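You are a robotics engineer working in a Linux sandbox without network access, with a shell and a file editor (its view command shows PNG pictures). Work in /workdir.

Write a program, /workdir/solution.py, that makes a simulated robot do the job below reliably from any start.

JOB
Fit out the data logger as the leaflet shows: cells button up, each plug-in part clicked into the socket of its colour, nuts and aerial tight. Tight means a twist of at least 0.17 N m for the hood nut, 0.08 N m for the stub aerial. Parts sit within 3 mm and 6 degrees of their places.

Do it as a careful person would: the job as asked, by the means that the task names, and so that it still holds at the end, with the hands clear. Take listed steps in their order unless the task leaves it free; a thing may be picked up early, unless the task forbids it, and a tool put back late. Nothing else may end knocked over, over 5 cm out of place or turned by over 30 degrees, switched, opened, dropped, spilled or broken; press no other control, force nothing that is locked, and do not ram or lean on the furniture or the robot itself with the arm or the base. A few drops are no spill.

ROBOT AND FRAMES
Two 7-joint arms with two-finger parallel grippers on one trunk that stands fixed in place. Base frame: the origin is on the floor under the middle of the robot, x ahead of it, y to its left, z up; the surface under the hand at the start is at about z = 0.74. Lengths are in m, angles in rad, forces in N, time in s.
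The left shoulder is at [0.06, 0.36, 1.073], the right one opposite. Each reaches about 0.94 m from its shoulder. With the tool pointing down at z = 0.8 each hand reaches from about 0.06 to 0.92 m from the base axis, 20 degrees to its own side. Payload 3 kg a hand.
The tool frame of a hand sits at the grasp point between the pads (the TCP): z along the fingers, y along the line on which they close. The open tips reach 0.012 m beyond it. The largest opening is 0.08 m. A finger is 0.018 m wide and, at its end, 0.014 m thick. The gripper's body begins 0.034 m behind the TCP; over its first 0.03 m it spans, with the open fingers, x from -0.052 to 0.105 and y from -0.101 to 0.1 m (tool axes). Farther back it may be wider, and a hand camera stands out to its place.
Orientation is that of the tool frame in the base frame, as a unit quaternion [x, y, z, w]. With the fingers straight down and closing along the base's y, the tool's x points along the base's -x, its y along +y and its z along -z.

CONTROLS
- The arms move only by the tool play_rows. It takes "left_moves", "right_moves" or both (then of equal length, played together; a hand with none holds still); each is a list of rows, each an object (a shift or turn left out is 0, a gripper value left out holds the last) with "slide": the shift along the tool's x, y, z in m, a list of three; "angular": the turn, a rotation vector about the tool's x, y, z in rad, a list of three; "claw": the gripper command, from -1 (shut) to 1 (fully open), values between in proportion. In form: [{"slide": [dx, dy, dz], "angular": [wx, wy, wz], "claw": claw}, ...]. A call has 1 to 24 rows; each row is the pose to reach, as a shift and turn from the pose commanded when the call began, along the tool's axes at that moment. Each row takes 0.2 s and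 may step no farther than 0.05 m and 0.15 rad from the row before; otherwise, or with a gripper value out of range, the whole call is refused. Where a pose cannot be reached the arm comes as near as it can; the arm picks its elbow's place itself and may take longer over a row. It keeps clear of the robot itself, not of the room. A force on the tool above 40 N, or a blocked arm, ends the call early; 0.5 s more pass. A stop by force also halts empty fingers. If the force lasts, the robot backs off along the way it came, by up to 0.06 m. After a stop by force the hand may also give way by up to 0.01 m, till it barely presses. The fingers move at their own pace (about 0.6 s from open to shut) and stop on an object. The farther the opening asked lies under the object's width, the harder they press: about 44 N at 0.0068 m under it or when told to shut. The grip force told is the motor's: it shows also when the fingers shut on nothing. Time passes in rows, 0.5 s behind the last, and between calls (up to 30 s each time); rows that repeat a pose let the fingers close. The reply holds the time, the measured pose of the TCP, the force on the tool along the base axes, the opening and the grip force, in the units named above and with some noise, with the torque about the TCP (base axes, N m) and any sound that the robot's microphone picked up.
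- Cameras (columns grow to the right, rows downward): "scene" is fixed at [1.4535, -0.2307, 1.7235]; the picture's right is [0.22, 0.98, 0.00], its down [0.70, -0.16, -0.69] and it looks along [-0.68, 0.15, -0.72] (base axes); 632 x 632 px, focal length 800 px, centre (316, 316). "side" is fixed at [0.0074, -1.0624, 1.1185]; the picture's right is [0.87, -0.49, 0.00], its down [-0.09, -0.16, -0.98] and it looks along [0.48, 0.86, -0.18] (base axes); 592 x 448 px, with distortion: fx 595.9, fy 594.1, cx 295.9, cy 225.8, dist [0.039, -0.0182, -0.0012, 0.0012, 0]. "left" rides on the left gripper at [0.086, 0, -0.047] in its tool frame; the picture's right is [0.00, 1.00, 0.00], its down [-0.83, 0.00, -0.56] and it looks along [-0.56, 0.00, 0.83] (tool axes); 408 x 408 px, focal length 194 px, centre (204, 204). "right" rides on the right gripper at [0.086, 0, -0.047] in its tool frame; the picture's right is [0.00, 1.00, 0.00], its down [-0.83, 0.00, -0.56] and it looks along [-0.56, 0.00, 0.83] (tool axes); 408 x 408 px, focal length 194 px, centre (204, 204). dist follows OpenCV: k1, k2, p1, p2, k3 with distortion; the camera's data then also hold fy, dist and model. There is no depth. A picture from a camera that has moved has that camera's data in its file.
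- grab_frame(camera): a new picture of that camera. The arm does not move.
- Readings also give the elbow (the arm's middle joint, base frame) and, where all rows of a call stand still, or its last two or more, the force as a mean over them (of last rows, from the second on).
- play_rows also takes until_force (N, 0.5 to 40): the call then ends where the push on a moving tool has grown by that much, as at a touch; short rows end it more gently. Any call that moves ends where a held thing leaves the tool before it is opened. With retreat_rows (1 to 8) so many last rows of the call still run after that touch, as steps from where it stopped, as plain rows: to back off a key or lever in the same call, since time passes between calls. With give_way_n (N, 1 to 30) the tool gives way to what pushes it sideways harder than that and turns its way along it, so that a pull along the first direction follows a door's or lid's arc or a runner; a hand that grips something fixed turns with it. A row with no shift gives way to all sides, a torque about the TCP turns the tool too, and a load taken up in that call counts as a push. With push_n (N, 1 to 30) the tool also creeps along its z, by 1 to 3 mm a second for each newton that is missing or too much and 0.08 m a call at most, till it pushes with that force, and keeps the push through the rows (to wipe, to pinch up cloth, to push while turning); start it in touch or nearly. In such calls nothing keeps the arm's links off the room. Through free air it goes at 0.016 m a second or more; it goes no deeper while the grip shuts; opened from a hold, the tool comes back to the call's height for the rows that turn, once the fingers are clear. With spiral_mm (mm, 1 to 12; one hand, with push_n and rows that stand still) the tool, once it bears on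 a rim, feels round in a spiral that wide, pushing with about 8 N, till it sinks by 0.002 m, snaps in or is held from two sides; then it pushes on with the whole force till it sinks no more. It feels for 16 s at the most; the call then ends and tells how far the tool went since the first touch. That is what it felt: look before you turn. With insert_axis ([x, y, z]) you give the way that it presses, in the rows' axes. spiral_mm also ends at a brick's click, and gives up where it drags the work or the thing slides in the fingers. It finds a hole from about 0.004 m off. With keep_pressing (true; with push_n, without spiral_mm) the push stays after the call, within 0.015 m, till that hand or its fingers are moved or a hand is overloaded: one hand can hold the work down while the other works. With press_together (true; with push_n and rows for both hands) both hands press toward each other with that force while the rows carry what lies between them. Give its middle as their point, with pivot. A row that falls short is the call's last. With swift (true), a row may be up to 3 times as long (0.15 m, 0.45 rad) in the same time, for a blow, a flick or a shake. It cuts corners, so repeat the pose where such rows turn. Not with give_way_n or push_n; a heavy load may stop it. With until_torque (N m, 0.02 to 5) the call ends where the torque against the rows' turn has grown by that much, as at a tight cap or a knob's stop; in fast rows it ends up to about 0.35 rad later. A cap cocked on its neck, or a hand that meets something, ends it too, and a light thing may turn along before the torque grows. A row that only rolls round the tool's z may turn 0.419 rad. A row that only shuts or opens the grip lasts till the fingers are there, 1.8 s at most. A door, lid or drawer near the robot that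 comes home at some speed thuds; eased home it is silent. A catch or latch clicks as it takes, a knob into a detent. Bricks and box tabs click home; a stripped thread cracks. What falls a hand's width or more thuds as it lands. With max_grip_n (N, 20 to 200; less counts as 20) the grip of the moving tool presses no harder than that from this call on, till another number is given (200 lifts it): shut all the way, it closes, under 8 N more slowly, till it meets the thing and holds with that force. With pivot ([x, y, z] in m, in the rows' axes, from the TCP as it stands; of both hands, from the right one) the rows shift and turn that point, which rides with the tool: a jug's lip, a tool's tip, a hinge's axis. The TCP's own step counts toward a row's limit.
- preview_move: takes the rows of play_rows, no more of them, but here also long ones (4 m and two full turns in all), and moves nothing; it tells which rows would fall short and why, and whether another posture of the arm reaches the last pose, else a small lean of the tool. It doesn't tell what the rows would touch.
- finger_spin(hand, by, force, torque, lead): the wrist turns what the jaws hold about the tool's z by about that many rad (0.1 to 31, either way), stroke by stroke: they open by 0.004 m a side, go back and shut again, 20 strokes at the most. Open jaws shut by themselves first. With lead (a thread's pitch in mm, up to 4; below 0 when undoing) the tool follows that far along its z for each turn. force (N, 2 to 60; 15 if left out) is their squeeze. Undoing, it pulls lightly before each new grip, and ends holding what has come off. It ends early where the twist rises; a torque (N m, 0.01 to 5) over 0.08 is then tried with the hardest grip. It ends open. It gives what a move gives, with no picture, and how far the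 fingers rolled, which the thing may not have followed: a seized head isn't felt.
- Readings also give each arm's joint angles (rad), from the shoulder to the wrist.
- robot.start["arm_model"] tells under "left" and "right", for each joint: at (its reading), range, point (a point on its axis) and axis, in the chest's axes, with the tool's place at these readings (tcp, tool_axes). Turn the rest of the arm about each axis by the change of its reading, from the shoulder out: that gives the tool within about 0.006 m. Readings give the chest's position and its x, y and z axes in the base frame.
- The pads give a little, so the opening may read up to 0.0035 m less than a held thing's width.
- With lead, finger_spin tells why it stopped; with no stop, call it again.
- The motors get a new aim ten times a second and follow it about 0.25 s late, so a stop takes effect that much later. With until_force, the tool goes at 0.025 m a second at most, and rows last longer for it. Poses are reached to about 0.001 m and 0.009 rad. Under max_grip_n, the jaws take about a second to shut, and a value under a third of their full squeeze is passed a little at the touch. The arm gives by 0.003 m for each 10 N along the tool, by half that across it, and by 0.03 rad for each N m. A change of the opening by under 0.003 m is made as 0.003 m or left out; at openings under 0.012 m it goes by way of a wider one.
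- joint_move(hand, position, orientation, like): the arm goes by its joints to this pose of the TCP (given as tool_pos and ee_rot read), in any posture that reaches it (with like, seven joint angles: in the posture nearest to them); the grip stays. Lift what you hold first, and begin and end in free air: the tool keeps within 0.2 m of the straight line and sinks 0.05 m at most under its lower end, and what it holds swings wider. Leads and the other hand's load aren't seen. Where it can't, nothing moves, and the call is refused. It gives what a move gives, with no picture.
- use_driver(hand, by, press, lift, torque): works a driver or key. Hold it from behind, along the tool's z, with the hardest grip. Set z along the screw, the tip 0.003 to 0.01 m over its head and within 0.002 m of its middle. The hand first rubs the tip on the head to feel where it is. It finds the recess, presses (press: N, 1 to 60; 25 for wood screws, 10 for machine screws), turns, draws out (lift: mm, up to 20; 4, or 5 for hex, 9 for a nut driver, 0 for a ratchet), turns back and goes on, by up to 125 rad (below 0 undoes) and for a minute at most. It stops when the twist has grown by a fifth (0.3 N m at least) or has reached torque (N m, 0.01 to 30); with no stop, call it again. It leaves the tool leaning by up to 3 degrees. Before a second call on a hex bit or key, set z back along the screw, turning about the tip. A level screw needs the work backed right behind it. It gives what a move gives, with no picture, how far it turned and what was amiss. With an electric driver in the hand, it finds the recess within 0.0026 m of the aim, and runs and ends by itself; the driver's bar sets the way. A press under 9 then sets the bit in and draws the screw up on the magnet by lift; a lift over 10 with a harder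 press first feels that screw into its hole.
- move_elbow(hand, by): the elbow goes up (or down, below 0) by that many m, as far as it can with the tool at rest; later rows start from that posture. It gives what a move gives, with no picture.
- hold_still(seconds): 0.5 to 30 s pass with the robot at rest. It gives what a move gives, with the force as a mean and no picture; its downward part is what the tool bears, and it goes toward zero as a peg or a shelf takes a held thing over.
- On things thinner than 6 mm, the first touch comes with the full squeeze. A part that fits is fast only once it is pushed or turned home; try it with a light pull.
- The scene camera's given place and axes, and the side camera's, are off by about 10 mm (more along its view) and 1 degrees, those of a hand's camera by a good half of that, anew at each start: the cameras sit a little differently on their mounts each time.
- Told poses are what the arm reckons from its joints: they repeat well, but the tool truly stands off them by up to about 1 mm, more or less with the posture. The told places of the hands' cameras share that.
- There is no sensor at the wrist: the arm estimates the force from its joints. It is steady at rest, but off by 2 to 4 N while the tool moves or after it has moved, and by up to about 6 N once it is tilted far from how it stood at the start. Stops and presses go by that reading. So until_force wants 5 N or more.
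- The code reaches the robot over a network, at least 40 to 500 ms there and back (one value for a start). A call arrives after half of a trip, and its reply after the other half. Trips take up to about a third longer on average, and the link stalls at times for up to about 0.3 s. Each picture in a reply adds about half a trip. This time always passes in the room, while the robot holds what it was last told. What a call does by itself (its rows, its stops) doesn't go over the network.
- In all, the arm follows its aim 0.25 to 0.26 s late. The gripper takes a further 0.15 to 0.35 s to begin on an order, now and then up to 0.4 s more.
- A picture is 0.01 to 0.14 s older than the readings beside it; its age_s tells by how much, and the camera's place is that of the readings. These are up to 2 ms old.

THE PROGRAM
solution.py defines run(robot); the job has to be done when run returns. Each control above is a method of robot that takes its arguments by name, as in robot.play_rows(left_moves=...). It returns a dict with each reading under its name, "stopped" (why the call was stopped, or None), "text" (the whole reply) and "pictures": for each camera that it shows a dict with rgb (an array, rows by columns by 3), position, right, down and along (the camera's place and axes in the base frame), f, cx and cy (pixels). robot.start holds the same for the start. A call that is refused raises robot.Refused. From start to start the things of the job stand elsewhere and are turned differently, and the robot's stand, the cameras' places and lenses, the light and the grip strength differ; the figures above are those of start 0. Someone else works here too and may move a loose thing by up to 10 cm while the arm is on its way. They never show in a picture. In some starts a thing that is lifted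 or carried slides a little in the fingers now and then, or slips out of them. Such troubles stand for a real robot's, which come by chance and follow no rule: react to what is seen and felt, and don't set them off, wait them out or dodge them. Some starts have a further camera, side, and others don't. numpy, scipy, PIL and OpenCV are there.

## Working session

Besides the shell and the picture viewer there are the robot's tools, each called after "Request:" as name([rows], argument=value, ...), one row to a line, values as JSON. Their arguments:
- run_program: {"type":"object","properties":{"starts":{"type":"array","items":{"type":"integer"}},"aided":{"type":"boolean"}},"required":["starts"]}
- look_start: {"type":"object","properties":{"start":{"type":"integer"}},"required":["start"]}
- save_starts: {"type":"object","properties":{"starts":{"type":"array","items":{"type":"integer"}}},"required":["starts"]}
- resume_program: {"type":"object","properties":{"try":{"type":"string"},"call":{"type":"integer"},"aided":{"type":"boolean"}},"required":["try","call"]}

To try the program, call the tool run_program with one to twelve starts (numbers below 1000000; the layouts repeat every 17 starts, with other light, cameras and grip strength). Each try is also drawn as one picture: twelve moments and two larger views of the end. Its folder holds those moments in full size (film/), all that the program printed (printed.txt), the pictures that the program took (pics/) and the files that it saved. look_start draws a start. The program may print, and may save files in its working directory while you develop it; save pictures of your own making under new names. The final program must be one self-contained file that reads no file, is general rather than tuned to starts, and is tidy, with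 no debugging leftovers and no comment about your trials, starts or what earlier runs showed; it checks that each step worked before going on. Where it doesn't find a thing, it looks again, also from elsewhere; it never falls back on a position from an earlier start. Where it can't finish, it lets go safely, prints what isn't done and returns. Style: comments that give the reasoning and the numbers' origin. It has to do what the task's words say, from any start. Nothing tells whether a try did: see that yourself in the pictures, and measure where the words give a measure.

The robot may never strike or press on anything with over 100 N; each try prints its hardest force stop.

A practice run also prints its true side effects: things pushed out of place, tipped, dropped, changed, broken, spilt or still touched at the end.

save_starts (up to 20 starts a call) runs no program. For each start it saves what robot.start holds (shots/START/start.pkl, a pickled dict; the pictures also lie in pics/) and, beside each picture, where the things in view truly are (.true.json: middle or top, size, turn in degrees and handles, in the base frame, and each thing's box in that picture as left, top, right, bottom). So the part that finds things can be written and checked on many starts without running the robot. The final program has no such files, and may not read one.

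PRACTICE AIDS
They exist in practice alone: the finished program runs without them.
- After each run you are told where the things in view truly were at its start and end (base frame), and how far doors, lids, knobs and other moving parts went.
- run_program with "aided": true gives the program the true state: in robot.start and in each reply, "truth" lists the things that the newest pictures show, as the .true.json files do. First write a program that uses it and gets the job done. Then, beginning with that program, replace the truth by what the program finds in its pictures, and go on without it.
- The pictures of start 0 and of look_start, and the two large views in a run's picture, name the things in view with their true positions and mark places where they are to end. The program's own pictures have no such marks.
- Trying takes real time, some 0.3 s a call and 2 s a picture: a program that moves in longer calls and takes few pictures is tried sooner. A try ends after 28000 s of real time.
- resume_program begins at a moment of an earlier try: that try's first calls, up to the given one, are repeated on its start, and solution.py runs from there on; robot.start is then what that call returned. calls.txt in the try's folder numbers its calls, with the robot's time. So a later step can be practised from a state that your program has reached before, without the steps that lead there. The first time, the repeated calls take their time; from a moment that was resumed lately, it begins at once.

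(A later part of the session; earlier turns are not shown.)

```bash
cd /workdir && cat src/g_search.py
```

```text
# ---------------------------------------------------------------- finding the loose parts

TONES = np.array([[1 / 3, 1 / 3, 1 / 3], [1, -1, 0], [-0.5, -0.5, 1]], np.float32)
NAMES = list(COLOURS)
# What else a surface of a colour may look like, in shade or with a gloss.
LOOKALIKES = {"white": ("silver",), "black": ("silver",), "green": ("white", "silver")}
EDGE_WORTH = 4 * MM   # a length of edge counts as much as a strip of colour this wide
CHANCE = np.random.default_rng(0)


def presence(kind):
    """The quality from which a part counts as seen.

    A bare place has about 0 and a part 0.3 to 0.6; a pale part on the pale table has half of that.
    """
    return 0.09 if kind.is_pale else 0.15


class Part(Thing):
    """A loose thing of a known kind."""

    def __init__(self, kind, pose):
        super().__init__(kind.shape, pose)
        self.kind, self.name = kind, kind.name
        self.moves = 0     # how often it has been put down elsewhere
        self.quality = 0   # how clearly it showed last


class HeightMap:
    """The highest point over each square millimetre of the table."""

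    ORIGIN, SIZE = np.array([0.1, -0.8]), np.array([1100, 1600])

    def __init__(self, kit, pieces, margin=0.0):
        """Each piece, given by its corners, grows by the margin sideways and by half of it upward."""
        self.heights = np.full(self.SIZE[::-1], kit[2, 3] - MAT_THICKNESS, np.float32)
        pieces = [carry(kit, MAT.corners)] + [corners + margin / 2 * Z for corners in pieces]
        for corners in sorted(pieces, key=lambda corners: corners[:, 2].max()):
            outline = cv2.convexHull(np.round((corners[:, :2] - self.ORIGIN) / MM).astype(np.int32))
            cv2.fillConvexPoly(self.heights, outline, corners[:, 2].max())
            if margin:
                cv2.polylines(self.heights, [outline], True, corners[:, 2].max(), round(2 * margin / MM))

    def under(self, points):
        cells = np.clip((points[..., :2] - self.ORIGIN) / MM + 0.5, 0, self.SIZE - 1).astype(int)
        return self.heights[cells[..., 1], cells[..., 0]]

    def air(self, points):
        """How far the lowest of the points is above what lies under it."""
        return np.min(points[..., 2] - self.under(points), -1)


def misfit(tones, name):
    """Negative log-likelihood of each pixel under a colour: its own share, and the colour's breadth."""
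    light, spread_of_light, *tint = COLOURS[name]
    depth = np.hypot(*tint)
    hue = np.array(tint, np.float32) / depth if depth else np.array([0, 1], np.float32)
    # Shading and gloss change how deep a colour is much more than its hue.
    sigmas = spread_of_light, 0.035 + 0.17 * depth, 0.025 + 0.06 * depth
    squares = (((tones[..., 0] - light) / sigmas[0]) ** 2
               + ((tones[..., 1:] @ hue - depth) / sigmas[1]) ** 2
               + ((tones[..., 1] * hue[1] - tones[..., 2] * hue[0]) / sigmas[2]) ** 2)
    return 4.5 * np.log1p(squares / 6).astype(np.float32), np.log(np.prod(sigmas))


class Evidence:
    """How much each pixel of a view speaks for (up to 1) or against (-1) each colour and edge."""

    def __init__(self, view, kit, known):
        self.view = view
        width, height = view.size
        pixels = np.dstack(np.meshgrid(np.arange(width), np.arange(height)))
        camera = inverse(kit) @ view.camera
        rays = np.dstack([(pixels - view.centre) / view.f, np.ones((height, width))]) @ camera[:3, :3].T
        ground = camera[:3, 3] - rays * camera[2, 3] / np.minimum(rays[..., 2:], -1e-3)
        on_mat, on_table = MAT.gap(ground - 5 * MM * Z) < 0, TABLE.gap(ground - 15 * MM * Z) < 0
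        hand = self.covered(view.hand.pieces())
        tones = self.tones(on_mat, on_table & ~hand & ~self.covered(pieces_of(known)))
        own, breadths = zip(*(misfit(tones, name) for name in NAMES))
        misfits = np.dstack(own) + np.float32(breadths)
        near = np.ones((7, 7), np.uint8)
        bare = np.minimum(misfits[..., NAMES.index("mat")] + 9 * cv2.erode(np.uint8(~on_mat), near),
                          misfits[..., NAMES.index("table")] + 9 * cv2.erode(np.uint8(on_mat), near))
        rival = np.minimum(bare, misfits[..., NAMES.index("white"):].min(2) + 2)
        # A pixel that suits a colour well says little against it, even if it suits the table better.
        self.colours = np.tanh(np.maximum(rival[..., None] - misfits, -0.7 * np.dstack(own)) / 2)
        # The structure tensor, scaled so that a clear edge gives 0.7 across itself, a blank -0.3.
        dx, dy = (cv2.Sobel(tones, cv2.CV_32F, *order, scale=1 / 8) for order in ((1, 0), (0, 1)))
        tensor = np.dstack([np.sum(a * b, 2) for a, b in ((dx, dx), (dx, dy), (dy, dy))])
        tensor /= tensor[..., :1] + tensor[..., 2:] + 0.05 ** 2
        self.edges = cv2.GaussianBlur(tensor, (0, 0), 0.8) - np.float32([0.3, 0, 0.3])
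        self.on_table = on_table
        self.weights = np.float32(~hand & view.within(pixels, 1)) * np.where(on_table, 1, 0.3)

    def tones(self, on_mat, on_ground):
        """The picture's tones with the camera's cast, the exposure and soft shadows taken out."""
        tones = np.log(self.view.rgb + 8) @ TONES.T
        expected = np.where(on_mat[..., None], np.delete(COLOURS["mat"], 1), 0)
        offsets, arm = (tones - expected).astype(np.float32), self.view.arm
        if arm.light is None:
            table = on_ground & ~on_mat
            arm.light = np.median(offsets[table if table.mean() > 0.02 else on_ground], 0)
        # The hood may hide most of the mat; its tint gives it away.
        on_ground = on_ground & np.all(abs(offsets - arm.light)[..., 1:] < (0.07, 0.11), 2)
        if on_ground.mean() > 0.1:
            arm.light = np.median(offsets[on_ground], 0)
        offsets -= arm.light
        bare = on_ground & np.all(abs(offsets) < (0.5, 0.06, 0.08), 2)
        sums = np.dstack([offsets * bare[..., None], bare]).astype(np.float32)
        sums = cv2.GaussianBlur(cv2.resize(sums, (51, 51), interpolation=cv2.INTER_AREA), (0, 0), 3)
        shade = cv2.resize(sums[..., :3] / (sums[..., 3:] + 0.02), tones.shape[1::-1])
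        return tones - arm.light - shade

    def covered(self, pieces):
        mask = np.zeros(self.view.size[::-1], np.uint8)
        for corners in pieces:
            cv2.fillConvexPoly(mask, self.view.outline(corners), 1)
        return cv2.dilate(mask, np.ones((5, 5), np.uint8)) > 0

    def explain(self, thing):
        """Where a known thing shows, its own colours and edges are no evidence for another."""
        solids = list(zip(thing.shape.solids, thing.pieces()))
        masks = {colour: self.covered(corners for solid, corners in solids if solid.colour == colour)
                 for colour in {solid.colour for solid, _ in solids}}
        if "clear" in masks:   # the hood's top hides its far walls
            masks["clear"] &= ~masks["white"]
        for colour, mask in masks.items():
            for name in (colour, *LOOKALIKES.get(colour, ("white", "silver", "black"))):
                channel = self.colours[..., NAMES.index(name)]
                np.minimum(channel, 0, out=channel, where=mask)
            self.edges[mask & (self.weights > 0.4)] *= 0.5
            np.minimum(self.weights, 0.4, out=self.weights, where=mask)

    def lookup(self, pixels):
        """Flat indices of the pixels, and how much each of them counts."""
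        column, row = np.moveaxis(np.clip(pixels + 0.5, 0, self.view.size - 1).astype(int), -1, 0)
        index = row * self.view.size[0] + column
        return index, self.weights.ravel()[index]

    def in_sight(self, points, screens):
        return ~np.any([screen.hides(points, self.view.eye) for screen in screens], 0)

    def score(self, shape, poses, screens):
        """For each pose: the area that speaks for the shape there, and all the area in sight.

        What the screens hide of the shape in the first pose counts in none.
        """
        view = self.view
        if not view.within(view.project(poses[:, :3, 3]), -60).any():
            return np.zeros((2, len(poses)))
        skins, areas, edges, lengths = shape.aspects
        local = inverse(view.camera) @ poses
        axes, places = local[:, :3, :3].transpose(0, 2, 1), local[:, None, :3, 3]
        eyes = -(axes @ places.transpose(0, 2, 1))[..., 0] - shape.middle
        aspect = np.argmax(eyes @ DIRECTIONS.T, 1)
        skin, edge = skins[aspect], edges[aspect]
        index, seen = self.lookup(view.pixels(shape.skin[0][skin] @ axes + places))
        if screens:
            seen *= self.in_sight(carry(poses[0], shape.skin[0]), screens)[skin]
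        colour = self.colours.reshape(-1, len(NAMES))[index, shape.skin[3][skin]]
        total, whole = (areas[aspect] * np.sum(seen * value, 1) for value in (colour, 1))
        points = shape.points[edge] @ axes + places
        pixels = view.pixels(points)
        u, v = np.moveaxis(unit(view.pixels(points + 0.1 * MM * shape.tangents[edge] @ axes) - pixels), -1, 0)
        index, seen = self.lookup(pixels)
        if screens:
            seen *= self.in_sight(carry(poses[0], shape.points), screens)[edge]
        xx, xy, yy = np.moveaxis(self.edges.reshape(-1, 3)[index], -1, 0)
        across = xx * v * v - 2 * xy * u * v + yy * u * u
        worth = lengths[aspect] * EDGE_WORTH
        nearness = 0.2 / max(np.linalg.norm(eyes.mean(0)), 0.1)
        return nearness * np.array([total + worth * np.sum(seen * across, 1),
                                    whole + worth * np.sum(seen, 1)])


def frames(places, axes):
    poses = np.tile(np.eye(4), (len(places), 1, 1))
    poses[:, :3, 3], poses[:, :3, :3] = places, axes
    return poses


def all_nudged(poses, steps):
    return frames(poses[..., :3, 3] + steps[:, :3],
                  Rotation.from_rotvec(steps[:, 3:]).as_matrix() @ poses[..., :3, :3])


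def apart(places, spacing):
    """The places without those that lie near an earlier one."""
    return [place for i, place in enumerate(places)
            if np.all(np.linalg.norm(places[:i, :2] - place[:2], axis=1) > spacing)]


class Search:
    """Looks for parts in several views at once, among known things.

    No part lies lower than the floor. The roof is the top of all that is known: a part may lie on
    that, or stand in a cup or holder below it, but it hardly floats above it.
    """

    def __init__(self, views, kit, known, floor):
        self.views, self.kit, self.known = views, kit, list(known)
        self.grounds = floor, HeightMap(kit, pieces_of(thing for thing in known if thing.shape is not LEAFLET))
        self.evidence = [Evidence(view, kit, known) for view in views]

    def score(self, shape, poses, screens=()):
        return sum(evidence.score(shape, poses, screens) for evidence in self.evidence)

    def quality(self, part, screens=(), scrap=300 * MM ** 2):
        """The share of what shows of the part that speaks for it; less where only a scrap shows."""
        total, whole = self.score(part.kind.sign, part.pose[None], screens)[:, 0]
        return total / (whole + (2500 * MM ** 2 if part.kind.is_large else scrap))

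    def blobs(self, kind, colour, height, ground, middle, reach):
        """Places at a height over the ground where the views agree on a colour, best first."""
        steps = [np.arange(-r, r, 3 * MM) for r in np.broadcast_to(reach, 2)]
        points = np.dstack([*np.meshgrid(*steps), np.zeros((len(steps[1]), len(steps[0])))]) + middle
        points[..., 2] = ground.under(points) + height
        votes, voters = 0, 0
        for evidence in self.evidence:
            index, seen = evidence.lookup(evidence.view.project(points))
            votes += seen * evidence.colours.reshape(-1, len(NAMES))[index, NAMES.index(colour)]
            voters += seen
        votes = np.maximum(votes / (voters + 1.5), 0)
        # The leaflet shows all the parts too, and the things aside may have their colours.
        on_plan = carry(inverse(self.kit), points) * (1, 1, 0) - 8 * MM * Z
        votes[LEAFLET.solids[0].gap(on_plan) < 0] = 0
        if kind is not HOOD:
            votes[ASIDE.gap(on_plan) < 60 * MM] = 0
        votes = cv2.GaussianBlur(votes, (0, 0), 12 if kind is BOARD else 1.3)
        peaks = (votes > 0.04) & (votes == cv2.dilate(votes, np.ones((9, 9))))
        return points[peaks][np.argsort(-votes[peaks])]

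    def airs(self, kind, poses):
        """How high each pose lies above the floor and above the roof."""
        points = kind.sign.bulk @ poses[:, :3, :3].transpose(0, 2, 1) + poses[:, None, :3, 3]
        return [ground.air(points) - kind.perch for ground in self.grounds]

    def merit(self, kind, poses, falling=0):
        """Scores poses after lifting them out of the floor, or dropping them to floor (1) or roof (2).

        A part that leans or floats needs something under it, which is rare: that costs a share.
        """
        floor, roof = self.airs(kind, poses)
        sink = np.choose(falling, [np.minimum(floor, 0), floor, roof])
        poses[:, 2, 3] -= sink
        leaning = np.minimum(kind.lean(poses[:, 2, :3]) / (20 * DEG), 1)
        floating = np.maximum(roof - sink, 0) / (20 * MM)
        return self.score(kind.sign, poses)[0] * (1 - 0.12 * np.minimum(leaning + floating, 4))

    def climb(self, kind, poses):
        """Improves the best few poses by ever smaller random steps; gives the best."""
        floor, roof = self.airs(kind, poses)
        falling = np.repeat((1, 2), (len(poses), np.sum(roof < floor - 2 * MM)))
        poses = np.vstack([poses, poses[roof < floor - 2 * MM]])
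        scores, climbers, radius = self.merit(kind, poses, falling), [], kind.sign.radius
        for _ in range(5):   # five that differ in attitude by 40 degrees or more
            climbers.append(poses[scores.argmax()])
            scores[np.einsum("nij,ij->n", poses[:, :3, :3], climbers[-1][:3, :3]) > 2.5] = -np.inf
        climbers, count = np.array(climbers), 42
        sigmas = np.r_[[0.2 * radius] * 2, 3 * MM, [0.02 if kind.is_large else 0.25] * 2, 0.2]
        for size in np.geomspace(1, 2.5 * MM / radius, 16 if kind.is_large else 10):
            steps = CHANCE.normal(size=(len(climbers) * count, 6)) * size * sigmas
            steps[CHANCE.random(len(steps)) < 0.5, 3:5] = 0
            steps[::count] = 0
            tried = all_nudged(np.repeat(climbers, count, 0), steps)
            falling = np.resize((0, 1, 0, 1, 0, 2), len(tried))
            scores = self.merit(kind, tried, falling).reshape(-1, count)
            climbers = tried[scores.argmax(1) + count * np.arange(len(scores))]
            climbers = climbers[np.argsort(-scores.max(1))[:5 if size > 0.4 else 2]]
        return climbers[0]

    def around(self, kind, place):
        """The best pose of a kind near a place, trying each way that it can lie."""
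        fine = 2 if kind is BOARD else 1   # being long and narrow, it has to be met more exactly
        attitudes = [turn(yaw * Z) @ rest for rest in kind.rests for yaw in np.arange(0, 360, 20 / fine) * DEG
                     if yaw == 0 or not (kind.is_round and abs(rest[2, 2]) > 0.99)]
        steps = np.linspace(-0.5, 0.5, 4 * fine + 1)
        offsets = np.array([(x, y, 0) for x in steps for y in steps if np.hypot(x, y) < 0.6])
        places = place + offsets * kind.sign.radius
        return self.climb(kind, frames(np.repeat(places, len(attitudes), 0),
                                       np.tile(attitudes, (len(places), 1, 1))))

    def candidates(self, kind, wanted, middle, reach):
        """Likely poses for so many parts of a kind.

        Black has many false leads. A pale part may hardly show against the table, so it is also
        sought higher up, against what lies behind it, and beside every black tongue.
        """
        clues = [(kind.colour, kind.perch + 8 * MM)]
        clues += [(kind.colour, 22 * MM), ("black", 6 * MM)] * kind.is_pale
        count = 3 if kind.is_large else 4 if kind.is_pale else 8 if kind.colour == "black" else wanted + 1
        places = np.vstack([self.blobs(kind, *clue, ground, middle, reach)[:count]
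                            for ground in self.grounds for clue in clues])
        return [Part(kind, self.around(kind, place)) for place in apart(places, 8 * MM)]

    def find(self, kinds, middle, reach, phantoms=()):
        """Finds a part for each of the kinds; the clearest are taken first and then explained away.

        The board and the hood bear the others' colours, so they come first. Colours leave no doubt,
        black things differ in shape, pale ones come last. Phantoms proved not to be there before.
        """
        def rank(kind):
            return 0 if kind.is_large else 3 if kind.is_pale else 2 if kind.colour == "black" else 1

        for evidence in self.evidence:
            evidence.weights *= evidence.on_table   # the room beyond the table has all colours
            for thing in self.known:
                evidence.explain(thing)
        found, wanted = [], list(kinds)
        for _, group in itertools.groupby(sorted(dict.fromkeys(kinds), key=rank), rank):
            tried = [part for kind in group for part in self.candidates(kind, kinds.count(kind), middle, reach)]
            while tried := [part for part in tried if part.kind in wanted]:
                part = tried.pop(np.argmax([self.merit(part.kind, part.pose[None])[0] for part in tried]))
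                part.quality = self.quality(part)
                if part.quality > presence(part.kind) and not any(
                        old.kind is part.kind and distance(old.pose, part.pose) < 8 * MM for old in phantoms):
                    self.polish(part)
                    found.append(part)
                    wanted.remove(part.kind)
        return found

    def polish(self, part):
        """Fits a found part to the edges, lying flat if it nearly does, and adds it to the known."""
        kind = part.kind
        fit_edges(part, self.views, leeway(3, 10), self.known, (5, 3, 2) if kind.is_large else (2, 1.5))
        if kind.lean(part.pose[2, :3]) < (2 if kind is HOOD else 7) * DEG:
            part.pose = levelled(kind, part.pose)
            fit_edges(part, self.views, leeway(2, (0.1, 0.1, 10)), self.known, (1.5,))
        self.known.append(part)
        for evidence in self.evidence:
            evidence.explain(part)

    def track(self, part, shifts, turns, axes=np.eye(3)):
        """Follows a part that may be off by so many mm and degrees; gives its quality there."""
        anchor, prior, scrap = part.pose, leeway(shifts, turns, axes), 50 * MM ** 2
        scatter, best = np.linalg.cholesky(np.linalg.inv(prior)), np.zeros(6)
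        for size in (1.5, 0.7, 0.3):
            steps = best + np.vstack([np.zeros(6), CHANCE.normal(size=(300, 6)) @ scatter.T * size])
            totals, wholes = self.score(part.kind.sign, all_nudged(anchor, steps), self.known)
            best = steps[np.argmax(totals / (wholes[0] + scrap) - 0.008 * np.sum(steps @ prior * steps, 1))]
        part.pose = nudged(anchor, best)
        fit_edges(part, self.views, prior, self.known, anchor=anchor)
        part.quality = self.quality(part, self.known, scrap)
        return part.quality


def levelled(kind, pose):
    """The pose turned about its origin into the nearest way of lying still."""
    up = pose[2, :3]
    ups = [sign * rest[2] for rest in kind.rests for sign in (1, -1)]
    if kind.is_round:
        ups = [unit(up * (1, 1, 0)) * np.hypot(*rest[2, :2]) + rest[2, 2] * Z for rest in kind.rests]
    return pose @ frame(axes=swing(max(ups, key=lambda other: other @ up), up))
```

```bash
cd /workdir && cat src/h_plans.py
```

```text
# ---------------------------------------------------------------- planning grasps

MARGINS = np.array([1.5, 3, 5, 10]) * MM
# What a plan is charged for clearing none, one, ... or all of the margins.
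CROWDING = (np.inf, 3, 1, 0.3, 0)
EXCHANGE = np.array([0.42, 0.0, 0.87])   # between the shoulders, where both wrists move freely


@lru_cache(maxsize=None)
def hand_points(opening):
    """Points over the front and sides of the hand, at an opening in whole millimetres."""
    solids = hand_shape(10 * opening).solids + HAND_BACK.solids
    skin = [row[:3] for solid in solids
            for row in solid.skin(3 * MM if solid.radius < 20 * MM else 8 * MM) if row[5] > -0.5]
    return np.vstack([skin, *(solid.corners for solid in solids)])


def hand_at(pose, opening):
    return carry(pose, hand_points(round(opening / MM)))


class Room:
    """Where a hand may go: everything on the table, grown by each of MARGINS.

    Hands come and go straight up and down, so a pose that is clear has a clear way to it.
    """

    def __init__(self, kit, things):
        pieces = pieces_of([*things, Thing(SURROUNDINGS, kit)])
        self.maps = [HeightMap(kit, pieces, margin) for margin in MARGINS]

    def crowding(self, points):
        cleared = itertools.takewhile(lambda heights: heights.air(points) > 1 * MM, self.maps)
        return CROWDING[len(list(cleared))]

    def lift(self, points):
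        """How far the points have to rise to be well clear; below 0 if they are."""
        return 8 * MM - self.maps[-1].air(points)


def awkwardness(arm, pose):
    """What a pose costs an arm: turning its wrist far, and reaching into the other's side."""
    across = -arm.side * pose[1, 3]
    joints = arm.solve(pose) if across < 0.27 else None
    if joints is None:
        return np.inf
    return 0.15 * abs(joints[6] + 0.4) + 6 * max(0, across - 0.05) + max(0, 1.1 - joints[3])


class Grasp:
    """A way to take hold of a part; hold is the part's pose in the tool frame afterwards.

    The fingers may close by the slack further than the width: the pads give, and a round part
    sinks into their groove.
    """

    def __init__(self, part, pose, width, opening, hold, cost, slack=4 * MM):
        self.part, self.pose, self.hold, self.cost = part, pose, hold, cost
        self.width, self.opening, self.slack = width, opening, slack


def clears(part, hand, opening):
    """Whether the open hand, as it comes down, stays off the very part that it is to take."""
    back, corners = inverse(part.pose), part.shape.corners
    for height in (0, 6 * MM, 14 * MM):
        points = hand_at(back @ shift(z=height) @ hand, opening)
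        points = points[np.all((points > corners.min(0) - MM) & (points < corners.max(0) + MM), 1)]
        if len(points) and part.shape.gap(points).min() < 0.7 * MM:
            return False
    return True


def closings(part, widths):
    """The part's axes that pads can close along, if it were turned so; with the width there."""
    pose, kind = part.pose, part.kind
    if not kind.is_round:
        spins = [pose]
    elif abs(pose[2, 2]) > 0.95:
        spins = [pose @ spin(angle * Z) for angle in np.arange(0, 180, 15) * DEG]
    else:
        level = unit(np.cross(Z, pose[:3, 2]))
        spins = [frame(pose[:3, 3], np.transpose([level, np.cross(pose[:3, 2], level), pose[:3, 2]]))]
    for spun, index, sign in itertools.product(spins, range(3), (1, -1)):
        if widths[index] and abs(spun[2, index]) < 0.72:
            yield spun, sign * spun[:3, index], widths[index]


def closing_hand(closing, pitch, roll=0.0):
    """The axes of a downward hand that closes along a direction, leaning by so much."""
    return turn((heading(closing) - 90 * DEG) * Z) @ turn(pitch * Y) @ turn(roll * X) @ DOWN


def fine_choices(kind, role):
    """Small variations of a grasp, cheapest first: (cost, the part's place between the pads, play)."""
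    # How far beyond the TCP the part lies: best in the pads' groove, but the tips must clear the floor.
    if kind.is_large:
        depths = {0: 0, 1.5: 0.5, 3: 1, 4.5: 2}
    else:
        depths = {0: 0, 1.5: 0.5} if role == "fit" else {3: 0, 5.5: 0.1, 7.4: 0.3, 9: 2}
    sideways = (0, 4, -4, 7, -7) if role == "move" and not kind.is_large else (0,)
    return sorted(((charge + abs(aside) / 7 + 0.7 * (play < 9), np.array([aside, 0, depth]) * MM, play * MM)
                   for (depth, charge), aside, play in itertools.product(depths.items(), sideways, (9, 5))),
                  key=lambda choice: choice[0])


def grasps(part, role, room):
    """The grasps in a role that the room leaves free."""
    kind, choices = part.kind, fine_choices(part.kind, role)
    if role == "fit" and part.pose[2, 2] < np.cos((35 if kind.is_large else 10) * DEG):
        return
    # Leaning gives reach and room. The camera keeps the hand from leaning far to its side, and a
    # lean across the jaws turns the part with it, which only the board may need.
    pitches = (0, 15, -15, 30, -25, 40) if role != "fit" or kind.is_large else (0,)
    rolls = (0, 5, -5, 10, -10) if kind is BOARD else (0,)
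    for point, widths in kind.holds[role]:
        for (pose, closing, width), pitch, roll in itertools.product(closings(part, widths), pitches, rolls):
            axes = closing_hand(closing, pitch * DEG, roll * DEG)
            # The pads square the part up as they close.
            squared = axes.T @ swing(closing, axes[:, 1]) @ pose[:3, :3]
            axis, best = squared[:, 2], None
            if role == "give" and axis[2] < -0.3:
                continue
            # A hand that closes on the foot must pass the wider body above it.
            widest = width + 4 * MM * (role == "give" and not kind.is_round)
            for cost, at, play in choices:
                cost += abs(pitch) / 30 + abs(roll) / 5 + 8 * abs(point[1]) + 0.5 * (width == widths[2])
                if best and cost >= best.cost:
                    break
                if role == "give":
                    at = at + axis * (FINGER_HALF * abs(axis[0]) + FINGER_REACH * max(axis[2], 0) - at @ axis)
                hand, opening = frame(carry(pose, point) - axes @ at, axes), widest + play
                cost += room.crowding(hand_at(hand, opening)) if opening <= WIDEST else np.inf
                if cost < (best.cost if best else np.inf) and clears(part, hand, opening):
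                    best = Grasp(part, hand, width, opening, frame(at - squared @ point, squared), cost)
            if best:
                yield best


def odd_grasps(part, room):
    """Grasps on whatever stands free of a part that is hemmed in, found by trying at random."""
    points, normals = carry(part.pose, part.shape.skin[0]), part.shape.skin[1] @ part.pose[:3, :3].T
    for index in CHANCE.choice(np.flatnonzero(abs(normals[:, 2]) < 0.72), 6000):
        skew, pitch, roll = CHANCE.normal(size=3) * (10, 20, 12) * DEG
        axes = closing_hand(turn(skew * Z) @ normals[index] * CHANCE.choice((1, -1)), pitch, roll)
        local = (points - points[index]) @ axes + CHANCE.uniform((-9, 0, 0), (9, 0, 9)) * MM
        between = np.flatnonzero((abs(local[:, 0]) < FINGER_HALF) & (abs(local[:, 2] - 2 * MM) < 8 * MM))
        across = local[between, 1]
        touches = [between[across > across.max() - MM], between[across < across.min() + MM]]
        front, back = (local[touch].mean(0) for touch in touches)
        facings = [normals[touch].mean(0) @ axes * sign for touch, sign in zip(touches, (1, -1))]
        # Friction holds where the two touches face each other to within about 25 degrees.
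        slant = max(angle_between(direction, Y) for direction in (*facings, front - back))
        width = across.max() - across.min()
        opening, centre = width + CHANCE.choice((5, 9)) * MM, (front + back) / 2
        if slant > 25 * DEG or width < 5 * MM or opening > WIDEST:
            continue
        hand = frame(points[index] + axes @ (centre * Y - local[index]), axes)
        hold = inverse(hand) @ part.pose
        lever = np.linalg.norm(carry(hold, part.shape.middle) - centre * (1, 0, 1))
        cost = (np.hypot(pitch, roll) / (30 * DEG) + slant / (10 * DEG) + lever / (10 * MM)
                + max(0, centre[2] / MM - 6) + abs(centre[0]) / (5 * MM) + 0.7 * (opening < width + 7 * MM)
                + room.crowding(hand_at(hand, opening)))
        if cost < np.inf and clears(part, hand, opening):
            yield Grasp(part, hand, width, opening, hold, cost, slack=width - 4 * MM)


def seatings(kind, seat):
    """The poses in which a part sits rightly in its seat."""
    step = 15 if kind.is_round else 360 if kind is BOARD else 180
    return [seat @ spin(angle * DEG * Z) for angle in range(0, 360, step)]


def placing(arm, kind, hold, width, seat, room):
    """The cheapest way for a hand with this hold to seat its part: (cost, the part's pose)."""
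    options = [(room.crowding(hand_at(pose @ inverse(hold), width + 6 * MM)), pose)
               for pose in seatings(kind, seat)]
    options = [(cost + awkwardness(arm, pose @ inverse(hold)), pose) for cost, pose in options if cost < np.inf]
    return min(options, key=lambda option: option[0], default=(np.inf, None))


def hands_gap(giver_opening, relative, taker_opening):
    """The least gap between the hands while the taker comes in along its fingers."""
    points = np.vstack([hand_at(relative @ shift(z=-back * MM), taker_opening) for back in (0, 12, 30)])
    points = points[np.linalg.norm(points, axis=1) < 0.17]
    return min(hand_shape(10 * round(giver_opening / MM)).gap(points).min(), HAND_BACK.gap(points).min())


class Handover:
    """Where the giver offers a part, and the grasp with which the taker takes it there."""

    def __init__(self, offer, grasp):
        self.offer, self.grasp = offer, grasp


def handover(giver, kind, hold, width, seat, room):
    """Plans how a part held by its foot passes to the other hand; None if it can't."""
    taker, best = giver.rig.other(giver), None
    point, widths = kind.holds["fit"][0]
    firm = widths.max()
    for angle in np.arange(0, 360, 90 if kind.is_round else 180) * DEG:
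        taken = inverse(frame(point, turn(angle * Z) @ DOWN))
        relative = hold @ inverse(taken)
        gap = hands_gap(width, relative, firm + 12 * MM)
        if gap < 2.5 * MM:
            continue
        cost = 1 + max(0, 6 - gap / MM) / 4 + placing(taker, kind, taken, firm, seat, room)[0]
        # The hands point toward each other along y, and as far downward as they can.
        level = swing(Z - relative[:3, 2], -giver.side * Y)
        options = [turn(roll * Y) @ level for roll in np.arange(0, 360, 15) * DEG]
        for axes in sorted(options, key=lambda axes: axes[2] @ (Z + relative[:3, 2] - 0.1 * X))[:8]:
            offer = frame(EXCHANGE, axes)
            points = np.vstack([hand_at(offer, width), hand_at(offer @ relative, firm)])
            offer[2, 3] += max(0, room.lift(points) + 10 * MM)
            total = cost + awkwardness(giver, offer) + awkwardness(taker, offer @ relative)
            if total < (best.grasp.cost if best else np.inf):
                best = Handover(offer, Grasp(None, offer @ relative, firm, firm + 12 * MM, taken, total))
                break
    return best


class Plan:
    """Which arm takes a part, how, and what for.

    The role is to "fit" it, to "give" it to the other hand, to "move" it to a better place, or to
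    "free" it for that by an odd grasp. A plan without an arm stands for there being none.
    """

    def __init__(self, arm=None, grasp=None, role=None, cost=np.inf):
        self.arm, self.grasp, self.role, self.cost = arm, grasp, role, cost


def sequel(arm, grasp, role, seat, room):
    """What it costs to bring the part from this grasp into its seat."""
    task = arm, grasp.part.kind, grasp.hold, grasp.width, seat, room
    if role == "give":
        passing = handover(*task)
        return passing.grasp.cost if passing else np.inf
    return placing(*task)[0] if role == "fit" else 0


def best_plan(arms, part, roles, room, seat):
    """The cheapest plan for a part; roles maps each that may be used to what is charged for it."""
    best = Plan()
    for role, charge in roles.items():
        if charge >= best.cost:
            continue
        options, sequels = odd_grasps(part, room) if role == "free" else grasps(part, role, room), {}
        for grasp, arm in itertools.product(sorted(options, key=lambda grasp: grasp.cost), arms):
            if charge + grasp.cost >= best.cost:
                break
            cost = charge + grasp.cost + awkwardness(arm, grasp.pose)
            # Holds that are nearly the same have the same sequel.
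            key = arm, np.round(grasp.hold[:3] / (0.05, 0.05, 0.05, 4 * MM)).astype(int).tobytes()
            if cost < best.cost and key not in sequels:
                sequels[key] = sequel(arm, grasp, role, seat, room)
            if cost + sequels.get(key, 0) < best.cost:
                best = Plan(arm, grasp, role, cost + sequels[key])
    return best


def parking(arm, kit, room):
    """The hand's pose to put its part down: in front of the mat, clear of the rest, in both arms' reach."""
    kind, hold, table = arm.held.kind, arm.hold, kit[2, 3] - MAT_THICKNESS
    ring = np.array([35 * MM * turn(angle * Z) @ X for angle in np.arange(0, 360, 45) * DEG] + [np.zeros(3)])
    spots = sorted(((kit[0, 3] - back, y, 0) for back in (0.19, 0.24, 0.29) for y in np.arange(-0.18, 0.23, 0.03)),
                   key=lambda spot: np.hypot(spot[0] - 0.46, spot[1] - 0.05))
    as_held = frame(axes=(arm.pose @ hold)[:3, :3])
    for attitude in (levelled(kind, as_held), as_held):
        # The board keeps its way round. A lying part is best taken again with its head to the front left.
        lead, wish = (X, 0) if abs(attitude[2, 2]) > 0.7 else (Z, 45 * DEG)
        first = wish - heading(attitude[:3, :3] @ lead)
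        lowest = min(carry(attitude, kind.shape.corners)[:, 2].min(),
                     hand_at(attitude @ inverse(hold), arm.width + 10 * MM)[:, 2].min())
        for spot, more in itertools.product(spots, (0, 30, -30, 60, -60, 90, -90, 135, -135, 180)):
            pose = shift(z=table - lowest) @ frame(spot) @ spin((first + more * DEG) * Z) @ attitude
            hand, around = pose @ inverse(hold), carry(pose, kind.shape.bulk) + ring[:, None]
            if (room.maps[0].under(around).max() < table + 2 * MM and awkwardness(arm, hand) < np.inf
                    and room.crowding(hand_at(shift(z=3 * MM) @ hand, arm.width + 10 * MM)) < 1):
                return hand
    raise Trouble(f"there is no free place for the {kind.name}")
```

```bash
cd /workdir && cat src/i_shop.py
```

```text
# ---------------------------------------------------------------- the workplace

class Step:
    """One part to fit: its seat in its host's frame (mm), and how far above that it first may touch."""

    def __init__(self, kind, host, place, entry, yaw=0, name=None):
        self.kind, self.host, self.entry, self.name = kind, host, entry * MM, name or kind.name
        self.seat = frame(np.array(place) * MM, turn(yaw * DEG * Z))
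        self.clicks = host is BOARD


# In the leaflet's order. The base's floor is 8 mm high, its rails 20 mm, the hood's top 73 mm.
STEPS = ([Step(CELL, None, (*at, 34), 14, name=f"cell {i + 1}") for i, at in enumerate(CUPS)]
         + [Step(CANISTER, None, (*RING, 26), 11), Step(BOARD, None, (-32, 0, 20), 6)]
         + [Step(kind, BOARD, (SOCKET_X, SOCKETS[kind.colour][0],
                               SOCKET_TOP - TONGUE - kind.shape.corners[:, 2].min() / MM), TONGUE, 90)
            for kind in PLUGS + MODULES]
         + [Step(HOOD, None, (0, 0, 8), 15)]
         + [Step(NUT, None, (*at, 83.5), 12, name=f"nut {i + 1}") for i, at in enumerate(STUDS)]
         + [Step(AERIAL, HOOD, (0, 0, 82.4 + 33), 10)])


class Workshop:
    """What the robot knows of the table, and how it looks and moves there."""

    def __init__(self, robot):
        self.rig = Rig(robot)
        self.arms = self.rig.arms
        self.base = None
        self.loose, self.fitted = [], []   # the fitted parts are in the order of STEPS
        self.gone = []       # parts that have left their places and are yet to be looked for
        self.phantoms = []   # parts that proved not to be where they seemed

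    @property
    def kit(self):
        return self.base.pose

    def things(self, without=()):
        """Everything that is known to stand on the table."""
        fixed = [Thing(shape, self.kit) for shape in (HOLDERS, RACK, LEAFLET)]
        return [thing for thing in [self.base, *fixed, *self.fitted, *self.loose] if thing not in without]

    def room(self, without=()):
        return Room(self.kit, self.things(without) + self.gone)

    def search(self, views, sought=(), also=()):
        if not views:
            raise Trouble("no hand can look there")
        known = self.things(sought)
        for index, part in enumerate(self.fitted):
            if part.kind is HOOD and part in known:   # what it covers explains nothing in a picture
                known = self.things([*sought, self.base, *self.fitted[:index]])
        floors = [carry(self.kit, solid.corners) for solid in BASE.solids[:1] + RACK.solids]
        floors += [part.pieces()[0] for part in known if isinstance(part, Part) and part.kind.is_large]
        return Search(views, self.kit, known + list(also), HeightMap(self.kit, floors))

    # ------------------------------------------------------------ moving

    def travel(self, arm, goal, opening=None):
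        """Takes a hand to the goal, after sending the other aside if that may be in the way."""
        other = self.rig.other(arm)
        nearest = max(other.side * arm.pose[1, 3], other.side * goal[1, 3])
        # A hand is 0.2 m wide, and its forearm needs room too.
        if not other.held and other.side * other.pose[1, 3] < min(nearest + 0.36, 0.45):
            self.rest(other)
        self.carry_over(arm, goal, opening)

    def carry_over(self, arm, goal, opening=None):
        """Swings to the goal; if the robot refuses that, by a detour or higher up."""
        upright = hand_pose(goal[:3, 3] + (0, 0.05 * arm.side, 0.05), lean_and_yaw(goal)[1])
        for detour, spare in ((None, 0), (upright, 0), (self.rest_pose(arm), 0), (None, 0.04), (None, 0.09)):
            if detour is not None:
                with suppress(NoWay):
                    self.hop(arm, detour)
            with suppress(Refusal):
                return self.hop(arm, goal, opening, spare)
        raise NoWay(f"every move of the {arm.name} arm was refused")

    def hop(self, arm, goal, opening=None, spare=0.0):
        """Goes up, across and down to the goal, high enough to clear everything on the way."""
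        first, last = self.route(arm, goal, opening, spare)
        if distance(first, arm.pose) > 1 * MM:
            arm.move(first)
        if opening is not None:
            arm.open(opening)
        if not is_near(last, arm.pose, 2 * MM):
            arm.swing_to(last)
        if distance(last, goal) > 1 * MM:
            arm.feel_to(goal)

    def route(self, arm, goal, opening, spare):
        """The ends of a swing, so high above the hand and the goal that its whole arc is clear."""
        ends, room, shares = [arm.pose, goal], self.room(), np.linspace(0, 1, 40)
        points = hand_at(np.eye(4), max(arm.width, opening or 0))
        if arm.held:
            points = np.vstack([points, carry(arm.hold, arm.held.shape.bulk)])
        for _ in range(8):
            first, last = (arm.solve(end) for end in ends)
            if last is None:
                break
            postures = np.linspace(arm.read("joint angles") if first is None else first, last, len(shares))
            poses = [arm.forward(joints)[0] for joints in postures]
            # Where the arm's present posture stands in for the first end's, that lies higher.
            higher = (ends[0][2, 3] - poses[0][2, 3]) * (1 - shares) * (first is None)
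            lifts = np.array([room.lift(carry(pose, points)) for pose in poses]) + spare - higher
            if lifts.max() < 0:
                return ends
            # Each end rises by what is missing near it.
            ends = [shift(z=np.max((lifts + 4 * MM) * np.minimum(2 * near, 1), initial=0)) @ end
                    for end, near in zip(ends, (1 - shares, shares))]
        raise NoWay(f"the {arm.name} arm has no clear way")

    @staticmethod
    def rest_pose(arm):
        return hand_pose((0.34, 0.47 * arm.side, 1.0))

    def rest(self, arm):
        self.carry_over(arm, self.rest_pose(arm), None if arm.held else WIDEST)

    # ------------------------------------------------------------ looking

    def look(self, arm):
        self.rig.call("hold_still", seconds=0.5)   # the arm is still settling when a move returns
        return View(arm, self.rig.robot.grab_frame(camera=arm.name)["pictures"][arm.name])

    def view_of(self, arm, target, eye, yaw=None):
        """Looks at the target from the eye, or from nearer the shoulder; gives one view or none."""
        room = self.room()
        yaws = np.arange(-180, 180, 30) * DEG if yaw is None else [yaw]
        now = arm.wound_yaw(arm.pose)
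        for retreat in np.arange(0, 0.3, 0.03):
            options = []
            for turned, pitch in itertools.product(yaws, np.array([30, 15, 0, -15, -30]) * DEG):
                pose = hand_pose((0, 0, 0), turned, pitch)
                pose[:3, 3] = eye + retreat * unit(arm.shoulder - eye) - (pose @ arm.mount)[:3, 3]
                x, y, depth = carry(inverse(pose @ arm.mount), target)
                # The fingers fill the picture from 0.3 of the focal length below its middle.
                if abs(x) < 0.65 * depth and -0.7 * depth < y < 0.12 * depth:
                    cost = np.hypot(x, y + 0.2 * depth) / depth + abs(pitch) + abs(arm.wound_yaw(pose) - now)
                    options.append((cost, pose))
            for _, pose in sorted(options, key=lambda option: option[0]):
                if room.lift(hand_at(pose, WIDEST)) < -8 * MM and awkwardness(arm, pose) < np.inf:
                    with suppress(NoWay):
                        self.travel(arm, pose, WIDEST)
                        return [self.look(arm)]
                    break
        return []

    def look_round(self, part, scale=1.0):
        """Views of a part's place from three sides, at so many times the nearest useful distance."""
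        target = carry(part.pose, part.kind.sign.middle)
        arm, scale = self.arms[int(target[1] < 0)], scale + 0.6 * part.kind.is_large
        return [view for offset in ((-0.06, 0.06, 0.125), (0.03, 0, 0.135), (-0.06, -0.06, 0.125))
                for view in self.view_of(arm, target, target + scale * np.array(offset))]

    def tour(self, arm, stops, jitter):
        """Views of places given in the kit's frame."""
        targets = [carry(self.kit, (x + jitter, y + jitter, 0)) for x, y in stops]
        return [view for target in targets
                for view in self.view_of(arm, target, target + (-0.08 + 2 * jitter, 0, 0.23), 0)]

    def find_base(self):
        """Finds the base roughly: from where the hands are, or else from above other places."""
        for place in (None, (0.55, 0.25), (0.55, 0.45), (0.4, 0.15), (0.65, 0.35)):
            for arm in self.arms:
                if place:
                    arm.swing_to(hand_pose((place[0], arm.side * place[1], 1.07), pitch=10 * DEG))
                match, pose = rough_kit(self.look(arm))
                if match > BASE_MATCH:
                    self.base = Thing(BASE, pose)
                    return
        raise Trouble("the logger's base is nowhere to be seen")

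    def calibrate(self, arm):
        """Finds how the camera truly sits on the hand, from views of the base with the wrist turned."""
        for height in (0.22, 0.25, 0.28):
            views, middle = [], self.base.place
            for yaw in np.array([-100, -50, 50, 0]) * DEG * arm.side:
                views += self.view_of(arm, middle, middle + height * Z - 0.07 * turn(yaw * Z) @ X, yaw)
            if len(views) >= 3:
                rough_mount(arm, views)
                match, pose = max(map(rough_kit, views), key=lambda found: found[0])
                base = Thing(BASE, pose)
                if match > BASE_MATCH and fit_mount(arm, base, views) < 0.6:   # a right fit leaves 0.3 px
                    self.base = base
                    return views
        raise Trouble(f"the {arm.name} camera can't be calibrated")

    def missing(self):
        """The kinds of the parts that are still to fit and not known to be anywhere."""
        kinds = [step.kind for step in STEPS[len(self.fitted):]]
        for part in self.loose + [arm.held for arm in self.arms if arm.held]:
            kinds.remove(part.kind)
        return kinds

    def gather(self, views, middle, reach):
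        """Books the missing parts that show in the views; a faint one has to pass a closer look."""
        for _ in range(4):
            if not self.missing():
                return
            found = self.search(views).find(self.missing(), middle, reach, self.phantoms)
            if not found:
                return
            self.loose += found
            for part in found:
                if part.quality < 0.28:
                    self.inspect(part)

    def survey(self, views=()):
        """Looks all over the table for the missing parts; then farther round, and from elsewhere."""
        left, right = self.arms
        views = list(views)
        for jitter in (0, 0.04, -0.04):
            if not self.missing():
                return
            views += self.tour(left, [(0.05, 0.3), (-0.05, 0.24), (0.1, 0.03), (-0.17, 0.05)], jitter)
            views += self.tour(right, [(-0.13, -0.18), (0.02, -0.18), (0.17, -0.2), (0.17, -0.36),
                                       (0.02, -0.37), (-0.13, -0.37)], jitter)
            if jitter:
                views += self.tour(right, [(-0.27, -0.4), (-0.27, -0.18), (0, -0.04)], jitter)
                views += self.tour(left, [(0, 0.1), (-0.27, 0.1), (-0.22, 0.3)], jitter)
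            self.gather(views, carry(self.kit, (-0.04, -0.04, 0)), (0.33, 0.49))
            views = views[-6:]
        if self.missing():
            self.phantoms.clear()   # one of them may have been there after all

    def seek_gone(self):
        """Looks for each part that has gone round the place where it would have landed."""
        while self.gone:
            part = self.gone[0]
            air = HeightMap(self.kit, pieces_of(self.things())).air(carry(part.pose, part.shape.bulk))
            part.pose = shift(z=-max(air, 0)) @ part.pose
            views = self.look_round(part, 1.7)
            self.gone.remove(part)
            self.gather(views, part.place, 0.15)

    def inspect(self, part):
        """Takes a close look at a part and its neighbours. Gives the views; none if it is not there."""
        views, target = self.look_round(part), carry(part.pose, part.kind.sign.middle)
        near = [part] + [other for other in self.loose if other is not part and not other.kind.is_large
                         and distance(other.pose, part.pose) < 70 * MM]
        found, seen = self.search(views, near).find([other.kind for other in near], target, 90 * MM), []
        for other, new in sorted(itertools.product(near, found), key=lambda two: distance(two[0].pose, two[1].pose)):
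            if new.kind is other.kind and other not in seen and new not in seen:
                other.pose, other.quality = new.pose, new.quality
                seen += [other, new]
        # A part in a cup or a socket is mostly hidden, which only tracking allows for.
        if part in seen or self.search(views, [part]).track(part, 2, 3) > 1.5 * presence(part.kind):
            return views
        self.loose.remove(part)
        self.phantoms.append(Part(part.kind, part.pose))
        return []
```

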